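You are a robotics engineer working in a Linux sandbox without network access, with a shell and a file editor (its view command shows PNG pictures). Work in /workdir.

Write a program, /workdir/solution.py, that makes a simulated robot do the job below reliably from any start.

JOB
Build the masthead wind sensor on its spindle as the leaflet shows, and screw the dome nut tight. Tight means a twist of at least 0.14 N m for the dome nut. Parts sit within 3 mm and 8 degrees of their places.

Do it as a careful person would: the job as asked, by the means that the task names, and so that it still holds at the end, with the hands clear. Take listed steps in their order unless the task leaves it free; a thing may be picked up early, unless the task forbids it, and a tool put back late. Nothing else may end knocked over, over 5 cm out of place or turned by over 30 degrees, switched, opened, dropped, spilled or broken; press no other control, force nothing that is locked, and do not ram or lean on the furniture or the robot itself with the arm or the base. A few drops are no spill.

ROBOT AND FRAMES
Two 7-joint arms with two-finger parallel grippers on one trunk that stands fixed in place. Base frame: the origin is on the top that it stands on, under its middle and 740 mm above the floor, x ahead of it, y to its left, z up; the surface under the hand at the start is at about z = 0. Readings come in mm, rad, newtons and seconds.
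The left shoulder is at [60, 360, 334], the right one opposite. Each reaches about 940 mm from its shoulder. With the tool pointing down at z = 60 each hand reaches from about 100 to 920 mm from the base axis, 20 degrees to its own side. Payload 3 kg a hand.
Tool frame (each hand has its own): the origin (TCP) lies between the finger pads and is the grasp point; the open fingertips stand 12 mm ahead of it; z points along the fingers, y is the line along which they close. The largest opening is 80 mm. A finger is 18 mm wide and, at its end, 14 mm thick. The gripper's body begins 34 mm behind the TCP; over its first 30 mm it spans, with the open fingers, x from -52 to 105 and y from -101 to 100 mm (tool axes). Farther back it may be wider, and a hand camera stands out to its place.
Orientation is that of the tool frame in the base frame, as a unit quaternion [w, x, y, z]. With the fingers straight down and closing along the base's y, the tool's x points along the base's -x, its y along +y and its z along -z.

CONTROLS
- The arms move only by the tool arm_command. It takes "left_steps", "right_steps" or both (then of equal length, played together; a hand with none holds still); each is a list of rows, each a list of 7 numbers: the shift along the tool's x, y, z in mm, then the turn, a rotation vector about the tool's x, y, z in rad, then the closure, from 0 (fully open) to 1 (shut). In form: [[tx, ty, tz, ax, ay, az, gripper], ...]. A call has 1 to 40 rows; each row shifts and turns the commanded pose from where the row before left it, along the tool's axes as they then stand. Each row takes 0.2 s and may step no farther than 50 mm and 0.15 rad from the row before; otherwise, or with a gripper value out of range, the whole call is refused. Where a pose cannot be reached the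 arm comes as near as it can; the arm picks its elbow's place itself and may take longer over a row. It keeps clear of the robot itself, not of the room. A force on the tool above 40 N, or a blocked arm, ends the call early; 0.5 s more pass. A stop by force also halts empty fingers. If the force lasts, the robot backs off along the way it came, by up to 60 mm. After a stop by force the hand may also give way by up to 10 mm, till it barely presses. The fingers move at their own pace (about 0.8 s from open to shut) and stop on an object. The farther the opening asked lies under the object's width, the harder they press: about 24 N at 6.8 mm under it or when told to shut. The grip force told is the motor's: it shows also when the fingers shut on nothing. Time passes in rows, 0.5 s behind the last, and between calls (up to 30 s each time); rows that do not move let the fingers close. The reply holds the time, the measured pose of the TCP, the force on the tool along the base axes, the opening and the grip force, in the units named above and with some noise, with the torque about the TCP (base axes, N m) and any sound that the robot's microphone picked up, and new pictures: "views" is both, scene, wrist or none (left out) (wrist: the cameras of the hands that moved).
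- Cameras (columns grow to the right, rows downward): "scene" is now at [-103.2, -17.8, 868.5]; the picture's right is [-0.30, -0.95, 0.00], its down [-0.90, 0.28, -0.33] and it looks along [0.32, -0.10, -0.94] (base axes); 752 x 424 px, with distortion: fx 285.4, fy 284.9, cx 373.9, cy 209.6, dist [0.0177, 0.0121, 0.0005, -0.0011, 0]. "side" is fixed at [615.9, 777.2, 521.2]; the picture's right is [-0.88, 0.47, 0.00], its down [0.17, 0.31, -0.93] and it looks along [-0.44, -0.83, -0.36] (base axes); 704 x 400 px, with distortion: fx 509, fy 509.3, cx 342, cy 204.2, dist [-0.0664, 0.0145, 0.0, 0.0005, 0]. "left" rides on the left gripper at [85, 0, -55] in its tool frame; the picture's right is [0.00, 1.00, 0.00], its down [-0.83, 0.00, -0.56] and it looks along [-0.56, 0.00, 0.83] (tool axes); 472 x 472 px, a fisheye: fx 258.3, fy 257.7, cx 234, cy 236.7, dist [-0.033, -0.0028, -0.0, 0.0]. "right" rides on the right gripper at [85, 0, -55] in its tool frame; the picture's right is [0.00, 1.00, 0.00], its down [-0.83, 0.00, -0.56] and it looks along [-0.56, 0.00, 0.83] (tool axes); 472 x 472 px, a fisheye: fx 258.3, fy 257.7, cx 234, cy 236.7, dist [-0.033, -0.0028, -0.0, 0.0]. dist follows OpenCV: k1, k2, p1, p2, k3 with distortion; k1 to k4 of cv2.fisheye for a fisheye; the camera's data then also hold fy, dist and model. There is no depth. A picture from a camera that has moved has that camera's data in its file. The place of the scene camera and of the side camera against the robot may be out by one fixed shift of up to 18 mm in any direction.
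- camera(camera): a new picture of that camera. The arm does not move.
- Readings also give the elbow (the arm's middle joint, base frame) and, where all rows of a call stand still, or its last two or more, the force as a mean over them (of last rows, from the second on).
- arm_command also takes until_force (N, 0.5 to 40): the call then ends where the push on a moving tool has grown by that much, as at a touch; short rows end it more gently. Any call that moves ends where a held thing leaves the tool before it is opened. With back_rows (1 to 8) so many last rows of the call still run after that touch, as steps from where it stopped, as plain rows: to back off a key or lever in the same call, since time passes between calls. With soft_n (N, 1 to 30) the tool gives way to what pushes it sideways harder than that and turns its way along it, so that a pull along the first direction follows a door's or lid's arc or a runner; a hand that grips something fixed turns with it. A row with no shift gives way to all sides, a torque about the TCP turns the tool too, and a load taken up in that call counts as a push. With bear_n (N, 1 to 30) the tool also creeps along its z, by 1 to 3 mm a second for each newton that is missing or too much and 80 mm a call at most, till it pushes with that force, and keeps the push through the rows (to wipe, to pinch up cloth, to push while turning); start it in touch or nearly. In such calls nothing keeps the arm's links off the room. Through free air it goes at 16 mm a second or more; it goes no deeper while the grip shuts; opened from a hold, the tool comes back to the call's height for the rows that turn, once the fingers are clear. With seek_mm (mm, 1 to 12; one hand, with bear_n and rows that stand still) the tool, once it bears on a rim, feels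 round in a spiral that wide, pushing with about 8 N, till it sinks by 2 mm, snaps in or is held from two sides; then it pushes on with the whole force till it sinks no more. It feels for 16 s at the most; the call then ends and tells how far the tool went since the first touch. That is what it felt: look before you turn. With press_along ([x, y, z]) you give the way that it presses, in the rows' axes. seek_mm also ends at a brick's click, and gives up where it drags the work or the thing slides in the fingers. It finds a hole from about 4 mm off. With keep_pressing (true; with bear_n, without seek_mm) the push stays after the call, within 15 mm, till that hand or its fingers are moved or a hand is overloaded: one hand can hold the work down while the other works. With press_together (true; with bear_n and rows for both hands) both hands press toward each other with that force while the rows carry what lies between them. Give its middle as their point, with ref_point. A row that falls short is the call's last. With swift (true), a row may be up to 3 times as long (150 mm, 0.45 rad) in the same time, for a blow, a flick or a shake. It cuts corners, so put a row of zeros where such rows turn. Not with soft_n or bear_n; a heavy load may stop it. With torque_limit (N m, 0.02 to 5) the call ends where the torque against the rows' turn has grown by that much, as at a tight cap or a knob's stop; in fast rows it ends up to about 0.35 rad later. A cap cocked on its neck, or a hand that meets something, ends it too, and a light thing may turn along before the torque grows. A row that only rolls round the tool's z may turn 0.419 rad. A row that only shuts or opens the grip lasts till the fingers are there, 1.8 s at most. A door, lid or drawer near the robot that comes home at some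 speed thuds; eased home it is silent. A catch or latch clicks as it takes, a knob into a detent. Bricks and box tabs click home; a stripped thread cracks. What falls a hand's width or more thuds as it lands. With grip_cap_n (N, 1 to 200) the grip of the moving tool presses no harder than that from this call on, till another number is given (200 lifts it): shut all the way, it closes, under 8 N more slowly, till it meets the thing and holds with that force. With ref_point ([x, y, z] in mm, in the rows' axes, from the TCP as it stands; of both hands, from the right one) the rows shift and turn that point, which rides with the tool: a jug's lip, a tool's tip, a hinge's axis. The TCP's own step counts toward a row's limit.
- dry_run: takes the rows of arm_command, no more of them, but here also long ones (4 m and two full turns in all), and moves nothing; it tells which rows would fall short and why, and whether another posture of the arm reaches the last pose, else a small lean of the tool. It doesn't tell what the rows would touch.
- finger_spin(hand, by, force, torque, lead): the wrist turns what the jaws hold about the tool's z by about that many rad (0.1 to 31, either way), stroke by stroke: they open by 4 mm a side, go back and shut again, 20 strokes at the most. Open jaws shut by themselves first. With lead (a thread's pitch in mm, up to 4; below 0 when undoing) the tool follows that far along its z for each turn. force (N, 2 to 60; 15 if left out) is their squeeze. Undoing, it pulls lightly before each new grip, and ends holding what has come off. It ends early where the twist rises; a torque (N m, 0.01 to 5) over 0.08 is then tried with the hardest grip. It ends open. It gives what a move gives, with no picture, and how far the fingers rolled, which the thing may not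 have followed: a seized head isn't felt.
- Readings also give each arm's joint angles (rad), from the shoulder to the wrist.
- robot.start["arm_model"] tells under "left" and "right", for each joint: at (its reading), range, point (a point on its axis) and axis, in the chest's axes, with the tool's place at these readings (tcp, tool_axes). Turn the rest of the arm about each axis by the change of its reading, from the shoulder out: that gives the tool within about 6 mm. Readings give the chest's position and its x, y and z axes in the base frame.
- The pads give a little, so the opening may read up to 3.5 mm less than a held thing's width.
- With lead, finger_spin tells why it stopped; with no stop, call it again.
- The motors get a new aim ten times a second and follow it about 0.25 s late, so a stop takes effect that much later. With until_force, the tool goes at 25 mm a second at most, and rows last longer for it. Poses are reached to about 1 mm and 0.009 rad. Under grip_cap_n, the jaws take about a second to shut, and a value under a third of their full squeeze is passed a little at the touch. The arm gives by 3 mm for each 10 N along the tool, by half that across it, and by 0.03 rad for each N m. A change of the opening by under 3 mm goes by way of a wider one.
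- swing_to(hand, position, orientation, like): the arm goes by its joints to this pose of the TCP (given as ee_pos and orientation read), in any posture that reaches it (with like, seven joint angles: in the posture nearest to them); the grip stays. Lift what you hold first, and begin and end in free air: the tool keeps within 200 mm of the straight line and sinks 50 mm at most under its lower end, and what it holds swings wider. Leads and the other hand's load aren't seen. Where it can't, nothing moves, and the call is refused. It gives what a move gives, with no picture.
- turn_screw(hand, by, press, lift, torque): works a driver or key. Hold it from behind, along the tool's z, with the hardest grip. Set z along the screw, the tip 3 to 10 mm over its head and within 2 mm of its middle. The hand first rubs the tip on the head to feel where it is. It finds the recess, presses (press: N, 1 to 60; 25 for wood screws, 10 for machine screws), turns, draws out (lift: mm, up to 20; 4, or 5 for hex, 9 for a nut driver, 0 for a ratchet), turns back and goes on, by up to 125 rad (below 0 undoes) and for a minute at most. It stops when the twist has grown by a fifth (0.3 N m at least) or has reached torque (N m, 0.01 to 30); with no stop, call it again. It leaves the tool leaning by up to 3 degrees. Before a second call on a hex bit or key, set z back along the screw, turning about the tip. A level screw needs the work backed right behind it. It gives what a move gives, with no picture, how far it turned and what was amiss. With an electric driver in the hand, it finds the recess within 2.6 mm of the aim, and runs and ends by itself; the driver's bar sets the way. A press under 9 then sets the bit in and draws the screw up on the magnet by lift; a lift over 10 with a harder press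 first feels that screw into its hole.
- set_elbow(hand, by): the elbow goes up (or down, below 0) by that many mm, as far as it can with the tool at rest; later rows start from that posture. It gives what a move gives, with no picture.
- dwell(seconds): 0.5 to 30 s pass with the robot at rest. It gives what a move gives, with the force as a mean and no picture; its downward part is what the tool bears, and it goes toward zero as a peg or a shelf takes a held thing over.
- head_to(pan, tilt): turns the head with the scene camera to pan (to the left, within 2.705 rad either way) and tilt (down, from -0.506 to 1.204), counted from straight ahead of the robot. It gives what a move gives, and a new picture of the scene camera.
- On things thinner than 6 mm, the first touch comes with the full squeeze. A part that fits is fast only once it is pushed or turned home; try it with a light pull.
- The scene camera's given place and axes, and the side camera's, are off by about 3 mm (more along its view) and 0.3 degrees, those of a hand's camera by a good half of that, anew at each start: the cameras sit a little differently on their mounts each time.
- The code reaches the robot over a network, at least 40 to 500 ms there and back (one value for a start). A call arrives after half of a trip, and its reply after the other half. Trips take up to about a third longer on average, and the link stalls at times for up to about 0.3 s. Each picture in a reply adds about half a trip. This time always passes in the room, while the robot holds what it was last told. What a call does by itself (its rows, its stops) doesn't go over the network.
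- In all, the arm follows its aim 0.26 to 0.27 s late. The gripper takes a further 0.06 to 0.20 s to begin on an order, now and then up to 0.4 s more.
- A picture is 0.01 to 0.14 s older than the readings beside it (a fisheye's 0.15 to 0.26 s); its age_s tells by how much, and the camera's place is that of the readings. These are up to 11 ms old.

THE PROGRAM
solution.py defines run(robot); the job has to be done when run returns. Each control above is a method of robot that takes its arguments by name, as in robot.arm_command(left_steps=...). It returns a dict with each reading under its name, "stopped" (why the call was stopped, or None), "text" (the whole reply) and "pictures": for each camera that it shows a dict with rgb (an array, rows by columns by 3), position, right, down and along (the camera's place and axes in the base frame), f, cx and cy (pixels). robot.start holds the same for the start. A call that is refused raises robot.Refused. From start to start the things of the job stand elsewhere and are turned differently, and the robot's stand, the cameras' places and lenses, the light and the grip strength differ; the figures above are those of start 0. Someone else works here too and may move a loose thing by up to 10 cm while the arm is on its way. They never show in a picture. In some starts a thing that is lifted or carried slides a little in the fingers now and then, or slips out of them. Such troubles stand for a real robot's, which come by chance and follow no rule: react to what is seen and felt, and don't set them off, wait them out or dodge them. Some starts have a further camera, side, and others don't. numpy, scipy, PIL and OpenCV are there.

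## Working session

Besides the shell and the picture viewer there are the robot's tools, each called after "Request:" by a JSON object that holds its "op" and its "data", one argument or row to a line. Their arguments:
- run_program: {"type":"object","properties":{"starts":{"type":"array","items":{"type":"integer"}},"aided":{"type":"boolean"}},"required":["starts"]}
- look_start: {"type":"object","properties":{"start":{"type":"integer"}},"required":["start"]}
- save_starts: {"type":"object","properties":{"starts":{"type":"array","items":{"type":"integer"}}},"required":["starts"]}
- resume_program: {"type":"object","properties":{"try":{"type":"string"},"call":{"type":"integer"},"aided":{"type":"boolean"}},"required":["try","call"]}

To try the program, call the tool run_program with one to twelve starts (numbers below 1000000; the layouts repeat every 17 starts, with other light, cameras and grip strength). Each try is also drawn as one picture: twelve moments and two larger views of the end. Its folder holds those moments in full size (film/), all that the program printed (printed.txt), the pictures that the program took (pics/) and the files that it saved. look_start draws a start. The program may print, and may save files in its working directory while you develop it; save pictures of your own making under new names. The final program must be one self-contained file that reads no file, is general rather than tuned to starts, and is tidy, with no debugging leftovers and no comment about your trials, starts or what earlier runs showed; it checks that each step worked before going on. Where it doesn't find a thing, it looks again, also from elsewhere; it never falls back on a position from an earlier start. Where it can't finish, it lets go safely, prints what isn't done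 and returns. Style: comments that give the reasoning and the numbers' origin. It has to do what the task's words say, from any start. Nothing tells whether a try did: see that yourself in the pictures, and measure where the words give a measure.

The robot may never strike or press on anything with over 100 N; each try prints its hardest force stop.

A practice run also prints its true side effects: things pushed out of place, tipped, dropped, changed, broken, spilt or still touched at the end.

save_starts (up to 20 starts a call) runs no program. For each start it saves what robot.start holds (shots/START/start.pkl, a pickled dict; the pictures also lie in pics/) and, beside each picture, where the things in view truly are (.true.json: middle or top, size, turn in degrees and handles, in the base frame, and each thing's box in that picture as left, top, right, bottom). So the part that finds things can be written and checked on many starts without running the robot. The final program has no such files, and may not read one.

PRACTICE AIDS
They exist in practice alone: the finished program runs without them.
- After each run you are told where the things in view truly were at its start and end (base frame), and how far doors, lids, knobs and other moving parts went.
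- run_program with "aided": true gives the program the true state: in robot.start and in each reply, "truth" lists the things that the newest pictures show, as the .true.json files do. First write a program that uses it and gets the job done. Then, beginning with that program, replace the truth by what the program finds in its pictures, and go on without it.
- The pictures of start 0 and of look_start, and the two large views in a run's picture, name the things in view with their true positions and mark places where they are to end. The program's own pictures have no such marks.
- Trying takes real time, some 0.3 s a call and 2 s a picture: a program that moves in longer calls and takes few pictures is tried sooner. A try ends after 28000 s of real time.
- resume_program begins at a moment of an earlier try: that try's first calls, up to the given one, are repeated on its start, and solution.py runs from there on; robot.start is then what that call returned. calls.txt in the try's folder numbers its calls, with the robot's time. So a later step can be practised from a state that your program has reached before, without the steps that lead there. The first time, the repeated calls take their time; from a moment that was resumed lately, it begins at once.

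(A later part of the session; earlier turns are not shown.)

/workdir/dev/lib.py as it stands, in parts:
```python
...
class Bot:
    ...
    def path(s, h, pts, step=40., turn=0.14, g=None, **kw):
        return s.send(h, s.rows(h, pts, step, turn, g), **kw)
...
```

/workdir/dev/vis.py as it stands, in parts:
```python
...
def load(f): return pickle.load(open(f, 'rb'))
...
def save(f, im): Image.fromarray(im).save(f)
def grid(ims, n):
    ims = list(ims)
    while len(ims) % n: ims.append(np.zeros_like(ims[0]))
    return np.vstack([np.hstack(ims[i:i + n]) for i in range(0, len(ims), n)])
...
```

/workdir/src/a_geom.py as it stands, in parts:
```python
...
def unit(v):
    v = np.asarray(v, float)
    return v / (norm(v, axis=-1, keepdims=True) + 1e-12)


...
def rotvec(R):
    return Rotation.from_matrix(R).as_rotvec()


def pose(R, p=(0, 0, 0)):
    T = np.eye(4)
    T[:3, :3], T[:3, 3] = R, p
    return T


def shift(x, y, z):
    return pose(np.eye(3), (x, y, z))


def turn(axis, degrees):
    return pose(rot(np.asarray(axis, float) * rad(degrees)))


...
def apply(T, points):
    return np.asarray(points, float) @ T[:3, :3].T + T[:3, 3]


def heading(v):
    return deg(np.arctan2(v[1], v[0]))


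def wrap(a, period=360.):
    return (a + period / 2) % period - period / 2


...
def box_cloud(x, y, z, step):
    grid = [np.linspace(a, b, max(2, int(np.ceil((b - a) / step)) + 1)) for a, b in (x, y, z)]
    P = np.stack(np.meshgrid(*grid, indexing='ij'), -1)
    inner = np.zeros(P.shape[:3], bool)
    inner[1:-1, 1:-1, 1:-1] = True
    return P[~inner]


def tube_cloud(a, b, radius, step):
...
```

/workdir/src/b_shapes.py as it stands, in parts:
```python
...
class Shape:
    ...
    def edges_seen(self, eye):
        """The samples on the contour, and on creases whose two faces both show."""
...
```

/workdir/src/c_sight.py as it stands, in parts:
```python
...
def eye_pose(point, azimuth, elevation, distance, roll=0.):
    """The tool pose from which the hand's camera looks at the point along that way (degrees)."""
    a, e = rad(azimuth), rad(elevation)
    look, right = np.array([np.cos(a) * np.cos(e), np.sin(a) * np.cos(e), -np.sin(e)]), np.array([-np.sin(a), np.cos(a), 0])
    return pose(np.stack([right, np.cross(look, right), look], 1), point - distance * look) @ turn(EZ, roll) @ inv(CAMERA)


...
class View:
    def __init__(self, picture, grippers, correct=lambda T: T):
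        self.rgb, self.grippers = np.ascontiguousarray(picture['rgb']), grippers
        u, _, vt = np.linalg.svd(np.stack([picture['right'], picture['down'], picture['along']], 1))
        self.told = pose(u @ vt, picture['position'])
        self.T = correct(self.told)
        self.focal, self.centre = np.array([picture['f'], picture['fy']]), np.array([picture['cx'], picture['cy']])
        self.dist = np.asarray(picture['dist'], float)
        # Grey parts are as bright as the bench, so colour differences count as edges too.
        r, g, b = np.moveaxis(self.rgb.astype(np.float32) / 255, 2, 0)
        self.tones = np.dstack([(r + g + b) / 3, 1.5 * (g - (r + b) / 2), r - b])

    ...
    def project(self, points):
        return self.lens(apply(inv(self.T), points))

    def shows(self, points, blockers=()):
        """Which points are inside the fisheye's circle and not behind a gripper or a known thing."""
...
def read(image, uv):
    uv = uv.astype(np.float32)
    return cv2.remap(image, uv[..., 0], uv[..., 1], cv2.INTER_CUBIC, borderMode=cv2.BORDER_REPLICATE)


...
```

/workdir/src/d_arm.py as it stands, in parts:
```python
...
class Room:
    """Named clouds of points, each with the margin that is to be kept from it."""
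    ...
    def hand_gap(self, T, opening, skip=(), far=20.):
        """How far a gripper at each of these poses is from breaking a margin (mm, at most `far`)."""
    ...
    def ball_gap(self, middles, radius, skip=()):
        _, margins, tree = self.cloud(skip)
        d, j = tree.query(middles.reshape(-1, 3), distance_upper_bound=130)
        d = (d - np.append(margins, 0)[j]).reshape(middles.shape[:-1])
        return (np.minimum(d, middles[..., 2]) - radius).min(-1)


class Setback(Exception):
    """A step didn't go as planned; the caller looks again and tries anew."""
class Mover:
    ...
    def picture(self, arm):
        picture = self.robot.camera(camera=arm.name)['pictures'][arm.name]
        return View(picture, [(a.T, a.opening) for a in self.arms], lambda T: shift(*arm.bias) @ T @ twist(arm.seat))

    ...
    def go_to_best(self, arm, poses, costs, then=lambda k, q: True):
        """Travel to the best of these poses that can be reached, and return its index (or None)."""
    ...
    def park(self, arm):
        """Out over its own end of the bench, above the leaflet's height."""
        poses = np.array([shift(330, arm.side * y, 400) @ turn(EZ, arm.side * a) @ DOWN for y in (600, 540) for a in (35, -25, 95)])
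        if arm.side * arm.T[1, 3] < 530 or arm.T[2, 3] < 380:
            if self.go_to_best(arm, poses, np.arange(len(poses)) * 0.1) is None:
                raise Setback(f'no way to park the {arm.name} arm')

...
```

```bash
cd /workdir && cat dev/aid.py dev/vis.py solution.py; cat shots/3/pics/*scene*.true.json | head -80; ls shots/3 shots/3/pics; ls runs/006_start3 | head -50
```

```text
from plan import *
import pickle
def truth_room(m, truth):
    T = {t['name']: t for t in truth}; f = np.array(T['tail fin']['centre'], float)
    B = np.array([f[0] + 2, f[1] - 292, 0])
    m.room.put('base', B + np.vstack([box_cloud((-42, 42), (-50, 50), (0, 6), 5), tube_cloud((0, 0, 5), (0, 0, 63), 19.5, 5), tube_cloud((0, 0, 63), (0, 0, 149), 4, 3)]), 2)
    m.room.put('racks', B + np.vstack([box_cloud((-73, -48), (207, 310), (0, 24), 5), box_cloud((-33, -8), (-352, -188), (0, 24), 5)]), 2)
    L = T['leaflet']; TL = shift(*L['centre'][:2], 0) @ turn(EZ, rad(L['yaw'] + 90))
    P = box_cloud((0, 10), (-210, 210), (0, 265), 14); P[:, 0] += -97 + P[:, 2] * 0.47
    m.room.put('leaflet', apply(TL, np.vstack([P, box_cloud((-60, 97), (-180, 180), (0, 10), 30)])), 10)
    for i, t in enumerate(truth):
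        if t['name'] == 'leaflet': continue
        x, y, z = t['size']
        if t['tilt'] > 45: y, z = z, y
        if t['name'] == 'cup arm': z = 30
        m.room.put(t['name'] + (str(i) if t['name'] == 'cup arm' else ''), apply(shift(*t['centre']) @ turn(EZ, rad(t['yaw'])), box_cloud((-x / 2, x / 2), (-y / 2, y / 2), (-z / 2, z / 2), 6)), 2)
    return B
def shot(m, h, tag):
    r = m.note(m.robot.camera(camera=h.name)); d = dict(r['pictures'][h.name]); d['truth'] = r.get('truth'); d['hand'] = h.name
    d['state'] = {k: v for k, v in m.reply.items() if k not in ('pictures', 'text', 'truth', 'arm_model')}
    pickle.dump(d, open(tag + '.pkl', 'wb')); return d
def show(m, h, tag=''):
    r = m.reply
    print(tag, h.name, 't', r['clock'], h.T[:3, 3].round(1), 'F', h.force, 'Tq', r[h.name + '_torque'], 'open', h.opening, r[h.name + '_grip_force'], r['stopped'] or '')
import numpy as np, cv2, pickle
from PIL import Image
def project(pic, P):
    P = np.asarray(P, float)
    d = P - np.asarray(pic['position'])
    x, y, z = d @ pic['right'], d @ pic['down'], d @ pic['along']
    k = pic['dist']
    if pic['model'] == 'fisheye':
        r = np.hypot(x, y) + 1e-9; th = np.arctan2(r, z); t2 = th * th
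        s = th * (1 + t2 * (k[0] + t2 * (k[1] + t2 * (k[2] + t2 * k[3])))) / r
        a, b = x * s, y * s
    else:
        x, y = x / z, y / z; r2 = x * x + y * y
        s = 1 + r2 * (k[0] + r2 * (k[1] + r2 * k[4]))
        a = x * s + 2 * k[2] * x * y + k[3] * (r2 + 2 * x * x); b = y * s + k[2] * (r2 + 2 * y * y) + 2 * k[3] * x * y
    return np.stack([pic['f'] * a + pic['cx'], pic['fy'] * b + pic['cy']], -1)
def plane(pic, o, u, v, w, h, s, interp=cv2.INTER_CUBIC):
    a = (np.arange(int(w * s)) + .5) / s - w / 2; b = (np.arange(int(h * s)) + .5) / s - h / 2
    P = np.asarray(o) + a[None, :, None] * np.asarray(u) + b[:, None, None] * np.asarray(v)
    m = project(pic, P).astype(np.float32)
    return cv2.remap(np.ascontiguousarray(pic['rgb']), m[..., 0], m[..., 1], interp)
def load(f): return pickle.load(open(f, 'rb'))
def gamma(im, g=0.6): return (255 * (im / 255.) ** g).astype(np.uint8)
def save(f, im): Image.fromarray(im).save(f)
def grid(ims, n):
    ims = list(ims)
    while len(ims) % n: ims.append(np.zeros_like(ims[0]))
    return np.vstack([np.hstack(ims[i:i + n]) for i in range(0, len(ims), n)])
def rays(pic, uv):
    uv = np.asarray(uv, np.float64).reshape(-1, 1, 2)
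    K = np.array([[pic['f'], 0, pic['cx']], [0, pic['fy'], pic['cy']], [0, 0, 1.]])
    if pic['model'] == 'fisheye':
        n = cv2.fisheye.undistortPoints(uv, K, np.asarray(pic['dist'], float)).reshape(-1, 2)
    else:
        n = cv2.undistortPoints(uv, K, np.asarray(pic['dist'], float)).reshape(-1, 2)
    d = n[:, :1] * pic['right'] + n[:, 1:] * pic['down'] + pic['along']
    return d / np.linalg.norm(d, axis=1)[:, None]
def hit(pic, uv, z):
    d = rays(pic, uv); c = np.asarray(pic['position'])
    return c + d * ((z - c[2]) / d[:, 2])[:, None]
def virt(pic, P, fov_mm, n=400, up=(0, 0, 1), interp=cv2.INTER_CUBIC):
    a = np.asarray(P, float) - pic['position']; a /= np.linalg.norm(a)
    r = np.cross(a, up); r /= np.linalg.norm(r); d = np.cross(a, r)
    return plane(pic, P, r, d, fov_mm, fov_mm, n / fov_mm + 1e-9, interp)
def ruled(pic, o, u, v, w, h, s, step=10, g=0.6, a0=0, b0=0, sb=1):
    im = gamma(plane(pic, o, u, v, w, h, s), g).copy()
    A = np.arange(np.ceil((a0 - w / 2) / step), (a0 + w / 2) / step) * step
    B = np.arange(np.ceil((b0 - h / 2) / step), (b0 + h / 2) / step) * step
    for a in A:
        x = int((a - a0 + w / 2) * s)
        cv2.putText(im, str(int(a)), (x - 8, 10), 0, .33, (255, 255, 0))
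        for b in B:
            y = int((sb * (b - b0) + h / 2) * s); cv2.circle(im, (x, y), 1, (255, 0, 0), -1)
    for b in B:
        y = int((sb * (b - b0) + h / 2) * s); cv2.putText(im, str(int(b)), (0, y + 4), 0, .33, (255, 255, 0))
    return im
import sys; sys.path.insert(0, '/workdir/dev')
from aid import *
import time
def run(robot):
    m = Mover(robot); truth = robot.start['truth']; B = truth_room(m, truth)
    things = {'base': (B + [0, 0, 60], 180)}
    for i, t in enumerate(truth):
        if t['name'] in ('vane hub', 'nose weight', 'dome nut', 'tail fin', 'cup hub', 'spacer collar'): things[t['name'].replace(' ', '')] = (np.array(t['centre'], float), 135 if t['name'] != 'tail fin' else 170)
    things['cup'] = (np.array([t for t in truth if t['name'] == 'cup arm'][0]['centre'], float), 135)
    m.park(m.right)
    for h, names in ((m.left, ['base', 'vanehub', 'tailfin', 'noseweight', 'cup']), (m.right, ['base', 'vanehub', 'cup', 'domenut', 'cuphub'])):
        for name in names:
            P, d = things[name]
            c = [(az, el, d * k, roll) for az in range(-180, 180, 45) for el, k, roll in ((25, 1.25, 0), (45, 1, 0), (75, 1, 0), (35, 1.2, 180))]
            T = np.array([eye_pose(P, rad(a), rad(e), dd, rad(r)) for a, e, dd, r in c]); t0 = time.time()
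            ok = np.flatnonzero(m.room.hand_gap(T, 80) > 8); q, cost = m.postures(h, T[ok]); ok = ok[cost < 3]
            print(name, len(ok), 'of', len(c), time.time() - t0)
            ok = ok[np.linspace(0, len(ok) - 1, min(len(ok), 7 if name == 'base' else 4)).round().astype(int)]
            for k in ok:
                q, cost = m.postures(h, T[k]); t0 = time.time()
                if not m.travel(h, q[0], T[k]): print('no route'); continue
                if name == 'base' and k in ok[:2]:
                    C = T[k]
                    E = inv(C) @ h.T; print('    swung', E[:3, 3].round(2), deg(rotvec(E[:3, :3])).round(2))
                    for dx in (0, 0, 0, .5, .5, -1, 5, -5, 0, 0):
                        m.command(h, [[dx, 0., 0, 0, 0, 0, 0]]); C = C @ shift(dx, 0, 0); E = inv(C) @ h.T; print('    step', dx, E[:3, 3].round(2), deg(rotvec(E[:3, :3])).round(2))
                    m.note(robot.dwell(seconds=2)); E = inv(C) @ h.T; print('    dwell', E[:3, 3].round(2), deg(rotvec(E[:3, :3])).round(2))
                else: m.command(h, [[0.] * 7])
                print(c[k], time.time() - t0); shot(m, h, f'{name}_{h.name}_{k}')
        m.park(h)
{"time_s": 0.0, "things": [{"name": "vane hub", "centre": [312.0, 202.0, 15.0], "size": [43.0, 43.0, 29.0], "yaw": 174.0, "tilt": 0, "foot_top_z": [0.0, 29.0], "box": [313, 181, 327, 195]}, {"name": "spacer collar", "centre": [321.0, 304.0, 8.0], "size": [38.0, 38.0, 16.0], "yaw": 101.0, "tilt": 0, "foot_top_z": [0.0, 16.0], "box": [288, 172, 300, 183]}, {"name": "cup hub", "centre": [272.0, -36.0, 15.0], "size": [43.0, 43.0, 29.0], "yaw": -82.0, "tilt": 0, "foot_top_z": [0.0, 29.0], "box": [376, 213, 388, 226]}, {"name": "tail fin", "centre": [318.0, 372.0, 34.0], "size": [124.0, 8.0, 56.0], "yaw": 0.0, "tilt": 2, "foot_top_z":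 [3.0, 64.0], "box": [265, 152, 283, 188]}, {"name": "nose weight", "centre": [393.0, 231.0, 7.0], "size": [57.0, 15.0, 26.0], "yaw": 167.0, "tilt": 16, "foot_top_z": [-14.0, 27.0], "box": [316, 157, 325, 172]}, {"name": "cup arm", "centre": [208.0, 122.0, 7.0], "size": [66.0, 19.0, 39.0], "yaw": 59.0, "tilt": 88, "foot_top_z": [-11.0, 25.0], "box": [324, 214, 339, 234]}, {"name": "cup arm", "centre": [72.0, -133.0, 7.0], "size": [66.0, 19.0, 39.0], "yaw": -114.0, "tilt": 88, "foot_top_z": [-11.0, 25.0], "box": [383, 274, 400, 293]}, {"name": "cup arm", "centre": [445.0, 12.0, 7.0], "size": [66.0, 19.0, 39.0], "yaw": 161.0, "tilt": 88, "foot_top_z": [-11.0, 25.0], "box": [376, 161, 392, 177]}, {"name": "dome nut", "centre": [351.0, -52.0, 11.0], "size": [36.0, 36.0, 21.0], "yaw": -75.0, "tilt": 0, "foot_top_z": [0.0, 21.0], "box": [388, 194, 398, 205]}, {"name": "leaflet", "centre": [673.0, 57.0, 133.0], "size": [420.0, 193.0, 265.0], "yaw": -93.0, "tilt": 0, "foot_top_z": [0.0, 265.0], "box": [327, 26, 462, 152]}]}shots/3:
pics
start.pkl

shots/3/pics:
000_left.json
000_left.png
000_left.true.json
000_right.json
000_right.png
000_right.true.json
000_scene.json
000_scene.png
000_scene.true.json
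000_side.json
000_side.png
000_side.true.json
base_left_0.pkl
base_left_16.pkl
base_left_22.pkl
base_left_26.pkl
base_left_30.pkl
base_left_5.pkl
base_left_9.pkl
base_right_0.pkl
base_right_10.pkl
base_right_17.pkl
base_right_21.pkl
base_right_26.pkl
base_right_30.pkl
base_right_5.pkl
calls.txt
cup_left_1.pkl
cup_left_24.pkl
cup_left_30.pkl
cup_left_9.pkl
cup_right_1.pkl
cup_right_21.pkl
cup_right_29.pkl
cup_right_8.pkl
cuphub_right_1.pkl
cuphub_right_10.pkl
cuphub_right_20.pkl
cuphub_right_29.pkl
domenut_right_0.pkl
domenut_right_10.pkl
domenut_right_21.pkl
domenut_right_30.pkl
film
film.png
noseweight_left_0.pkl
noseweight_left_21.pkl
noseweight_left_30.pkl
noseweight_left_9.pkl
pics
printed.txt
solution.py
tailfin_left_0.pkl
tailfin_left_18.pkl
tailfin_left_30.pkl
tailfin_left_7.pkl
vanehub_left_0.pkl
vanehub_left_18.pkl
vanehub_left_30.pkl
vanehub_left_9.pkl
vanehub_right_0.pkl
vanehub_right_18.pkl
```

View /workdir/start0/pics/000_side.png

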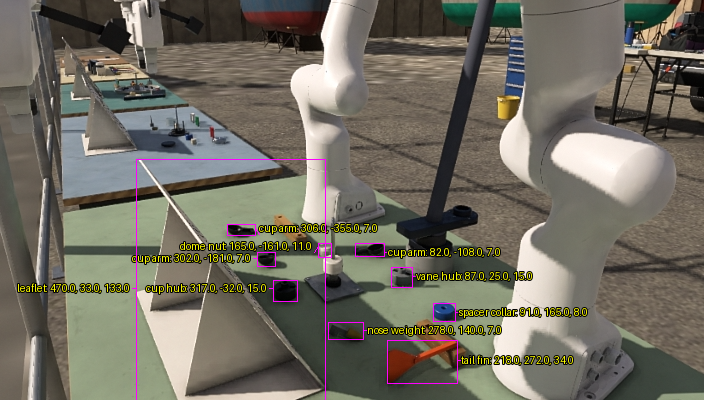

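View /workdir/start0/pics/000_scene.png

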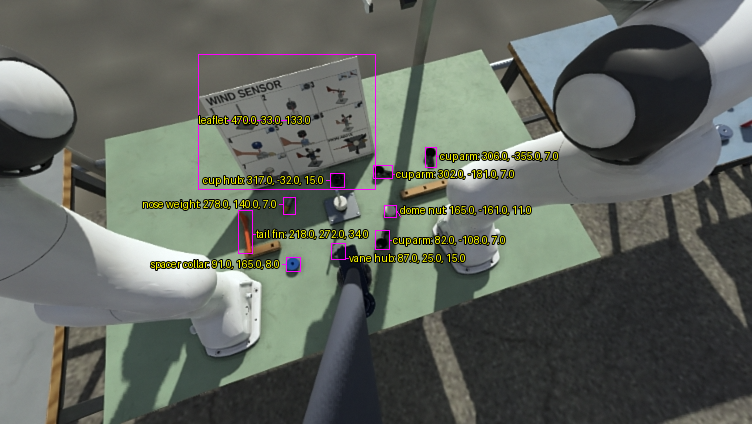

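```bash
cd /workdir && ls -lat v | head -60; ls runs/*/ | head -100
```

```text
total 8828
drwxr-xr-x 9 agent agent    4096 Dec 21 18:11 ..
-rw-r--r-- 1 agent agent 1427001 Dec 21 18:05 a.png
-rw-r--r-- 1 agent agent  882016 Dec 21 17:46 b.png
drwxr-xr-x 2 agent agent    4096 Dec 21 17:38 .
-rw-r--r-- 1 agent agent 1984370 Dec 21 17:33 scenes2.png
-rw-r--r-- 1 agent agent 2305755 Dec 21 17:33 scenes1.png
-rw-r--r-- 1 agent agent 2423759 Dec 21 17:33 scenes0.png
runs/002_start2/:
calls.txt
film
film.png
leaf_0_-135.pkl
leaf_0_0.pkl
leaf_0_135.pkl
leaf_1_-135.pkl
leaf_1_0.pkl
leaf_1_135.pkl
leaf_2_-135.pkl
leaf_2_0.pkl
leaf_2_135.pkl
pics
printed.txt
solution.py

runs/003_start7/:
calls.txt
chub_0.pkl
chub_1.pkl
col_0.pkl
cup_0.pkl
cup_1.pkl
cup_2.pkl
cup_3.pkl
film
film.png
fin_0.pkl
fin_1.pkl
fin_2.pkl
nose_0.pkl
nose_1.pkl
nose_2.pkl
nut_0.pkl
pics
printed.txt
rack_0.pkl
solution.py
sp_0.pkl
sp_1.pkl
sp_2.pkl
sp_3.pkl
vhub_0.pkl
vhub_1.pkl

runs/004_start5/:
calls.txt
film
film.png
g0.pkl
g10.pkl
g5.pkl
g9.pkl
h0.pkl
h1.pkl
h2.pkl
h3.pkl
h4.pkl
h5.pkl
h6.pkl
h7.pkl
h8.pkl
h9.pkl
pics
printed.txt
s0.pkl
s2.pkl
solution.py

runs/005_start3/:
base_left_0.pkl
calls.txt
film
film.png
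pics
printed.txt
solution.py

runs/006_start3/:
base_left_0.pkl
base_left_16.pkl
base_left_22.pkl
base_left_26.pkl
base_left_30.pkl
base_left_5.pkl
base_left_9.pkl
base_right_0.pkl
base_right_10.pkl
base_right_17.pkl
base_right_21.pkl
base_right_26.pkl
base_right_30.pkl
base_right_5.pkl
calls.txt
cup_left_1.pkl
cup_left_24.pkl
cup_left_30.pkl
cup_left_9.pkl
cup_right_1.pkl
```

```bash
cd /workdir && cat > /tmp/l.py <<'E'
import sys; sys.path.insert(0,'dev')
from vis import *
ims=[load(f'runs/002_start2/leaf_{i}_{y}.pkl')['rgb'] for i in (0,1,2) for y in (135,0,-135)]
save('v/a.png',grid(ims,3))
E
python /tmp/l.py
```

```text
(no output)
```

View /workdir/v/a.png

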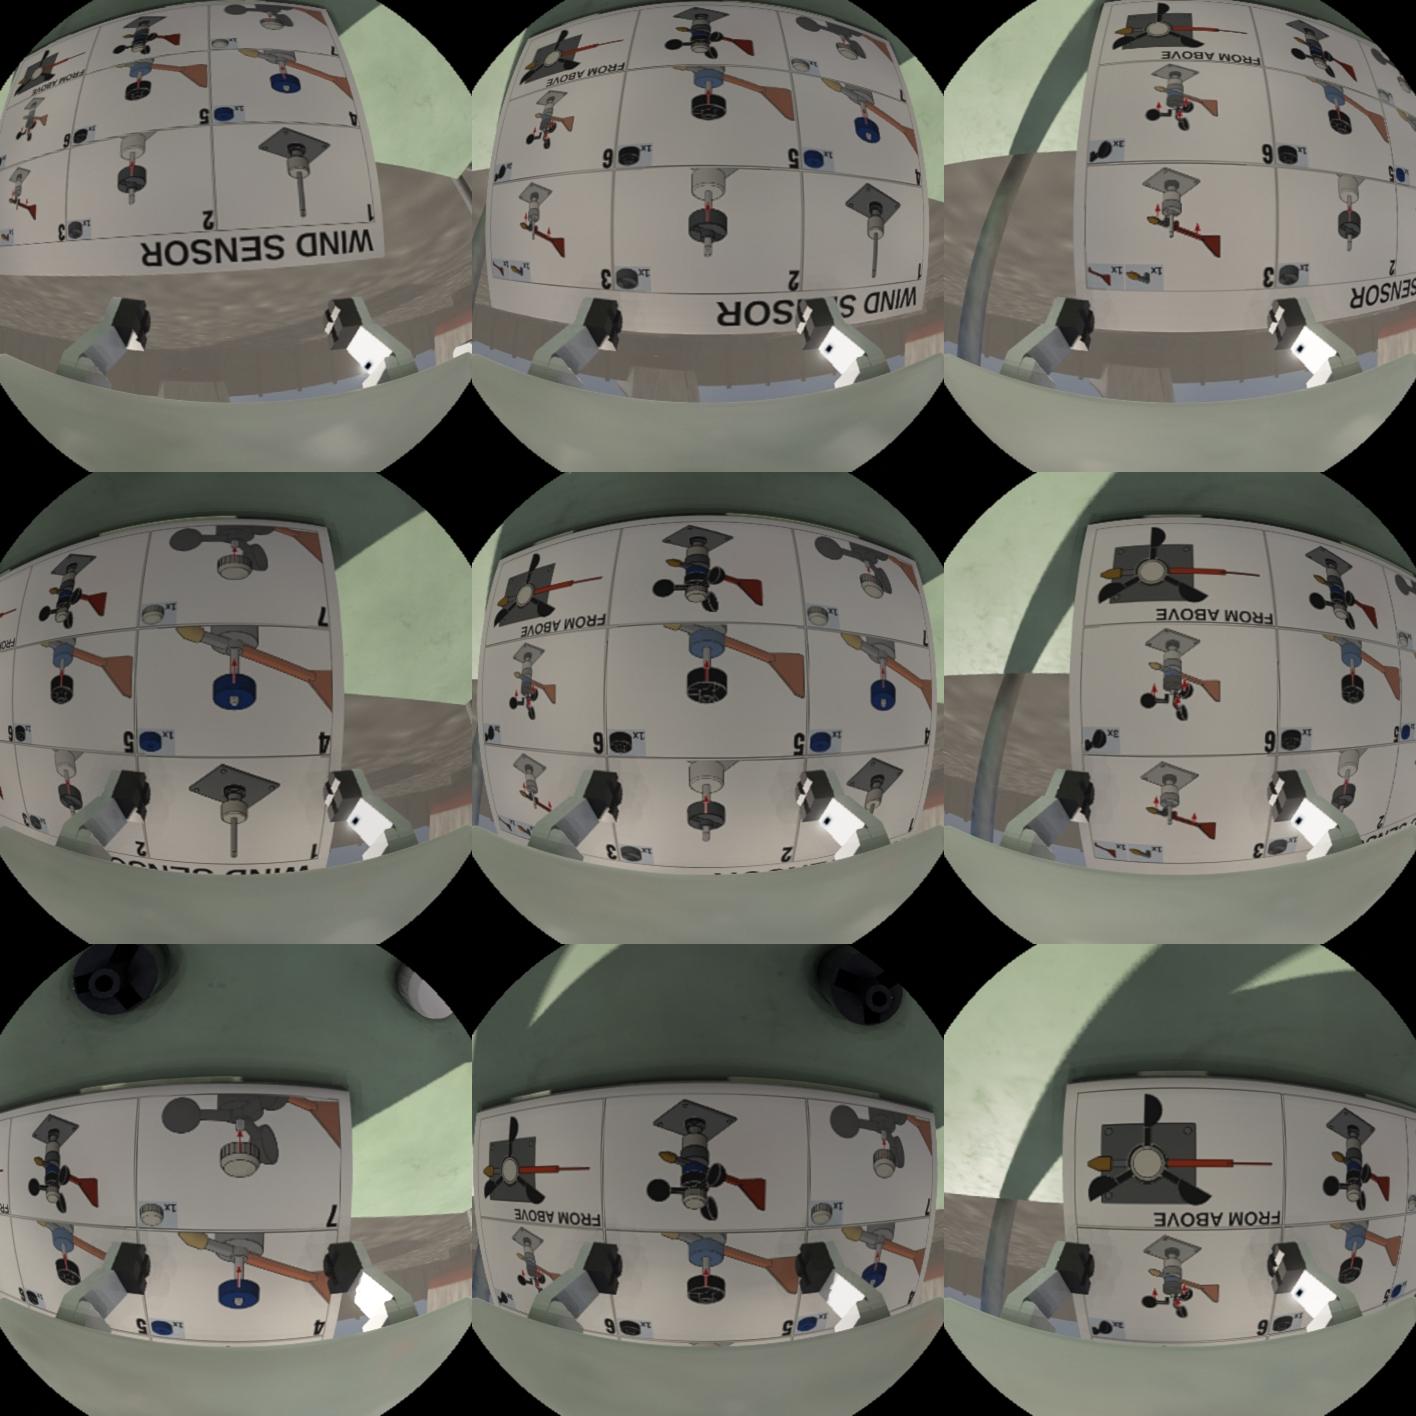

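```bash
mkdir -p /workdir/exp && cd /workdir && cat > src/e_look.py <<'E'
# ---------------------------------------------------------------------------------------------
# Looking: where the things are, and where a camera has to be to see them
# ---------------------------------------------------------------------------------------------
class Part:
    def __init__(self, name, kind, T):
        self.name, self.kind, self.shape, self.T = name, kind, SHAPES[kind], T
        self.mounted = False

    @property
    def middle(self):
        return apply(self.T, self.shape.mid)


class Watcher(Mover):
    def __init__(self, robot):
        super().__init__(robot)
        self.parts, self.base = {}, None

    def set_part(self, part, T):
        part.T, self.parts[part.name] = T, part
        self.room.put(part.name, apply(T, part.shape.cloud), 2.5)

    def set_base(self, T):
        self.base = T
        self.room.put('base', apply(T, np.vstack([box_cloud((-42, 42), (-50, 50), (0, 7), 5), tube_cloud((0, 0, 5), (0, 0, HOUSING_TOP), 19.5, 4)])), 2)
        self.room.put('spindle', apply(T, tube_cloud((0, 0, HOUSING_TOP), (0, 0, SPINDLE_TOP), 4, 3)), 2.5)

    def blockers(self, part=None):
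        return [(BASE, self.base)] + [(p.shape, p.T) for p in self.parts.values() if p is not part]

    def vantage(self, arm, point, rate, distances, skip=()):
        """Take the hand's camera to the place round `point` that rate(azimuth, elevation, distance,
        roll) finds cheapest, among those with a free line of sight. False if there is none."""
        wishes = np.array([(a, e, d, r) for a in range(-180, 180, 15) for d in distances
                           for e, r in ((15, 180), (28, 180), (42, 180), (56, 180), (72, 180), (85, 0), (65, 0), (45, 0))])
        poses = np.array([eye_pose(point, *w) for w in wishes])
        eyes = (poses @ CAMERA)[:, :3, 3]
        sight = point + np.linspace(0.25, 0.9, 14)[:, None] * (eyes - point)[:, None]
        ok = np.flatnonzero(self.room.ball_gap(sight, 6., skip) > 0)
        ok = ok[self.room.hand_gap(poses[ok], arm.opening, far=12.) > 8]
        costs = np.array([rate(*w) for w in wishes[ok]])
        return self.go_to_best(arm, poses[ok], costs) is not None

    def calibrate(self):
        """Each camera's seat and each arm's readings are off by a millimetre or two, more than the
        play of a bore on the spindle. Pictures of the base from several sides and rolls tell both."""
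        found = []
        for arm in self.arms:
            self.park(arm.other)
            views, centre = [], apply(self.base, (0, 0, 70))
            for wish in ((-80, 56, 180), (-135, 28, 180), (-30, 28, 180), (-100, 45, 0), (-20, 85, 0)):
                def rate(a, e, d, r):
                    return (abs(wrap(a - arm.side * wish[0])) + 2 * abs(e - wish[1]) + abs(r - wish[2]) / 3 + d / 3) / 40
                if self.vantage(arm, centre, rate, (170, 210), ('base', 'spindle')):
                    views.append(self.picture(arm))
            T, score = fit(BASE, self.base, views, (8, 8, 3, 0.2, 0.2, 5), COARSE + FINE, self.blockers()[1:], arm.seat)
            if len(views) < 3 or score < 0.5:
                raise Setback('the base was not seen well enough')
            found.append(T)
        centre = np.mean([T[:3, 3] for T in found], 0) * [1, 1, 0]
        for arm, T in zip(self.arms, found):
            arm.bias = centre - T[:3, 3]
            arm.T, arm.aim = shift(*arm.bias) @ arm.T, shift(*arm.bias) @ arm.aim
        self.set_base(shift(*centre) @ turn(EZ, heading(sum(T[:3, 0] for T in found))))

E
cat > dev/h.py <<'E'
# dev harness, appended after the src pieces
import pickle, time, sys, os, copy
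from PIL import Image
np.set_printoptions(precision=2, suppress=True, linewidth=170)
class Spy:
    """counts calls, keeps the last reply"""
    def __init__(s, robot, n=0): s.r, s.n, s.start, s.Refused, s.last, s.truth = robot, n, robot.start, robot.Refused, robot.start, robot.start.get('truth')
    def __getattr__(s, k):
        f = getattr(s.r, k)
        def g(**kw):
            s.n += 1
            r = f(**kw)
            if 'clock' in r: s.last = r
            if r.get('truth'): s.truth = r['truth']
            if r.get('stopped'): print('   [%d] %s stopped: %s' % (s.n, k, r['stopped']))
            if 'sound' in r and r['sound']: print('   [%d] sound: %s' % (s.n, r['sound']))
            return r
        return g
def checkpoint(job, tag):
    r = job.robot; job.robot = None
    shapes = {n: p.shape for n, p in job.parts.items()}
    d = {k: v for k, v in job.__dict__.items() if k not in ('parts', 'room', 'arms', 'left', 'right', 'robot')}
    d['_parts'] = [{k: v for k, v in p.__dict__.items() if k != 'shape'} for p in job.parts.values()]
    d['_things'] = job.room.things
    d['_arms'] = [{k: v for k, v in a.__dict__.items() if k != 'other'} for a in job.arms]
    d['_n'] = r.n
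    pickle.dump(d, open(f'ck_{tag}.pkl', 'wb')); job.robot = r
    print(f'== checkpoint {tag} at call {r.n} clock {r.last.get("clock")}', flush=True)
def restore(cls, robot, path):
    d = pickle.load(open(path, 'rb')); job = cls.__new__(cls)
    job.room = Room(); job.room.things = d.pop('_things'); job.parts = {}
    for pd in d.pop('_parts'):
        p = Part(pd['name'], pd['kind'], pd['T']); p.__dict__.update(pd); job.parts[p.name] = p
    arms = []
    for ad in d.pop('_arms'):
        a = Arm.__new__(Arm); a.claim = None; a.__dict__.update(ad); arms.append(a)
    job.arms = job.left, job.right = arms; arms[0].other, arms[1].other = arms[1], arms[0]
    job.robot = Spy(robot, d.pop('_n')) if robot is not None else None; job.__dict__.update(d)
    return job
def truth_pose(t):
    c = shift(*t['centre']) @ turn(EZ, t['yaw']); n = t['name']
    if n == 'cup arm': return c @ turn(EY, -14) @ turn(EX, 88) @ shift(-28.7, 5.5, -4)
    if n == 'nose weight': return c @ turn(EY, 16.5) @ shift(-24, 0, 1.2) if t['tilt'] < 45 else c @ turn(EX, 90) @ shift(-24, 0, 1.2)
    if n == 'tail fin': return c @ turn(EY, 2.3) @ shift(-58.3, 0, -9.5)
    return shift(*t['centre'][:2], t['foot_top_z'][0]) @ turn(EZ, t['yaw'])
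def truth_survey(job, truth):
    T = {t['name']: t for t in truth}; f = np.array(T['tail fin']['centre'], float)
    B = np.array([f[0] + 2, f[1] - 292, 0]); job.set_base(shift(*B))
    job.room.put('racks', B + np.vstack([box_cloud((-73, -48), (207, 310), (0, 24), 5), box_cloud((-33, -8), (-352, -188), (0, 24), 5)]), 2)
    L = T['leaflet']; TL = shift(*L['centre'][:2], 0) @ turn(EZ, L['yaw'] + 90)
    P = box_cloud((0, 10), (-210, 210), (0, 265), 14); P[:, 0] += -97 + P[:, 2] * 0.47
    job.room.put('leaflet', apply(TL, np.vstack([P, box_cloud((-60, 97), (-180, 180), (0, 10), 30)])), 10)
    k = 0
    for t in truth:
        if t['name'] == 'leaflet': continue
        n = t['name']
        if n == 'cup arm': k += 1; n += f' {k}'
        job.set_part(Part(n, t['name'], None), truth_pose(t))
def overlay(view, items, centre=None, fov=130, n=480, g=0.65):
    """virtual pinhole crop around centre with model edges"""
    if centre is None: centre = apply(items[0][1], items[0][0].mid)
    eye = view.T[:3, 3]; a = unit(centre - eye); up = EZ if abs(a[2]) < 0.97 else -view.T[:3, 1]
    r = unit(np.cross(a, up)); d = np.cross(a, r); s = n / fov; D = norm(centre - eye)
    t = (np.arange(n) + .5) / s - fov / 2
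    m = view.project(centre + t[None, :, None] * r + t[:, None, None] * d)
    im = (255 * (read(view.rgb, m) / 255.) ** g).astype(np.uint8).copy()
    for (shape, T), col in zip(items, [(255, 0, 255), (0, 255, 255), (255, 255, 0), (0, 255, 0)] * 4):
        i = shape.edges_seen(apply(inv(T), eye)); P = apply(T, shape.points[i]); P = P[view.shows(P)] - eye
        P = P * (D / (P @ a))[:, None]
        for x, y in zip((P @ r + fov / 2) * s, (P @ d + fov / 2) * s):
            if 0 <= x < n and 0 <= y < n: im[int(y), int(x)] = col; im[int(y), min(int(x) + 1, n - 1)] = col
    return im
def sheet(f, ims, n=3):
    ims = list(ims)
    while len(ims) % n and len(ims) > n: ims.append(np.zeros_like(ims[0]))
    Image.fromarray(np.vstack([np.hstack(ims[i:i + n]) for i in range(0, len(ims), n)])).save(f)
def keep(tag, **kw):
    def slim(v):
        if isinstance(v, View): d = dict(v.__dict__); d.pop('tones', None); return ('view', d)
        if isinstance(v, (list, tuple)): return [slim(x) for x in v]
        if isinstance(v, Shape): return ('shape', next((k for k, s in SHAPES.items() if s is v), 'base'))
        return v
    pickle.dump({k: slim(v) for k, v in kw.items()}, open(tag + '.pkl', 'wb'))
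def unkeep(f):
    def fat(v):
        if isinstance(v, tuple) and v[0] == 'view':
            d = v[1]; T = d['told']
            w = View(dict(rgb=d['rgb'], right=T[:3, 0], down=T[:3, 1], along=T[:3, 2], position=T[:3, 3], f=d['focal'][0], fy=d['focal'][1], cx=d['centre'][0], cy=d['centre'][1], dist=d['dist']), d['grippers'])
            w.T = d['T']; return w
        if isinstance(v, tuple) and v[0] == 'shape': return SHAPES.get(v[1], BASE)
        if isinstance(v, list): return [fat(x) for x in v]
        return v
    return {k: fat(v) for k, v in pickle.load(open(f, 'rb')).items()}
def show(job, arm, tag=''):
    r = job.robot.last
    print(f'[{job.robot.n}]', tag, arm.name, 't', r['clock'], arm.T[:3, 3].round(1), 'F', arm.force, 'Tq', r[arm.name + '_torque'], 'open', arm.opening, r[arm.name + '_grip_force'], r['stopped'] or '', flush=True)
def diff(A, B):
    return f'd={(A[:3, 3] - B[:3, 3]).round(2)} r={deg(rotvec(A[:3, :3] @ B[:3, :3].T)).round(1)}'
def truth_of(job, name):
    return [{k: t[k] for k in ('centre', 'yaw', 'tilt')} for t in job.robot.truth or [] if t['name'] == name]
E
cat > build.py <<'E'
#!/usr/bin/env python3
"""build.py final -> solution.py from src only; build.py exp/x.py -> src + harness + experiment; also writes dev/S.py"""
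import sys, glob
src = '\n'.join(open(f).read().rstrip('\n') + '\n\n' for f in sorted(glob.glob('/workdir/src/*.py'))).rstrip('\n') + '\n'
dev = src + '\n' + open('/workdir/dev/h.py').read()
open('/workdir/dev/S.py', 'w').write(dev)
if len(sys.argv) > 1:
    open('/workdir/solution.py', 'w').write(src if sys.argv[1] == 'final' else dev + '\n' + open(sys.argv[1]).read())
E
chmod +x build.py; ./build.py; cat > /tmp/t.py <<'E'
import sys; sys.path.insert(0,'/workdir/dev')
from S import *
import glob, json
for hand in ('left','right'):
    vs=[]
    for f in sorted(glob.glob(f'/workdir/runs/006_start3/base_{hand}_*.pkl')):
        d=pickle.load(open(f,'rb')); st=d['state']; g=[]
        for n in ('left','right'):
            w,x,y,z=st[n+'_orientation']; g.append((pose(Rotation.from_quat([x,y,z,w]).as_matrix(), st[n+'_ee_pos']), st[n+'_opening']))
        vs.append(View(d,g))
    seat=np.zeros(6); t0=time.time()
    T,s=fit(BASE,shift(320,80,0),vs,(8,8,3,.2,.2,5),COARSE+FINE,(),seat)
    print(hand,T[:3,3],deg(rotvec(T[:3,:3])),s,seat[:3],deg(seat[3:]),time.time()-t0)
    for sub in ([0,1,2,3],[3,4,5,6],[0,2,4,6]):
        seat=np.zeros(6);T,s=fit(BASE,shift(320,80,0),[vs[i] for i in sub],(8,8,3,.2,.2,5),COARSE+FINE,(),seat)
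        print('  ',T[:3,3],deg(rotvec(T[:3,:3])),s,seat[:3],deg(seat[3:]))
sheet('/workdir/v/a.png',[overlay(v,[(BASE,T)],fov=190) for v in vs[:6]])
E
python /tmp/t.py
```

```text
left [319.64  80.31  -0.08] [-0.01  0.01  0.19] 0.834668321018291 [ 0.15 -0.12 -0.92] [-0.15  0.12  0.01] 0.6209754943847656
   [319.52  80.35  -0.11] [-0.04  0.07  0.22] 0.8343254749533773 [ 0.13 -0.02 -1.02] [-0.11  0.15  0.02]
   [319.69  80.17  -0.71] [-0.02 -0.02  0.08] 0.8409417181416425 [ 0.44 -0.42 -0.3 ] [-0.14  0.03  0.1 ]
   [319.61  80.31  -0.02] [-0.02 -0.01  0.08] 0.8373805381687661 [ 0.26 -0.18 -1.03] [-0.18  0.07  0.09]
right [320.4   80.91   0.52] [ 0.   -0.02 -0.04] 0.7850418846110162 [-0.86 -0.49 -2.27] [ 0.06  0.07 -0.01] 0.667565107345581
   [320.46  80.95   0.64] [ 0.    0.03 -0.08] 0.7856145563237221 [-0.78 -0.23 -2.39] [0.1  0.07 0.03]
   [320.45  80.85   0.32] [ 0.04 -0.1  -0.08] 0.7957382445027693 [-0.5  -0.81 -2.04] [ 0.02 -0.04  0.02]
   [320.4   80.92   0.45] [-0.01 -0.03 -0.13] 0.7918237717076608 [-0.76 -0.57 -2.18] [0.05 0.05 0.02]
```

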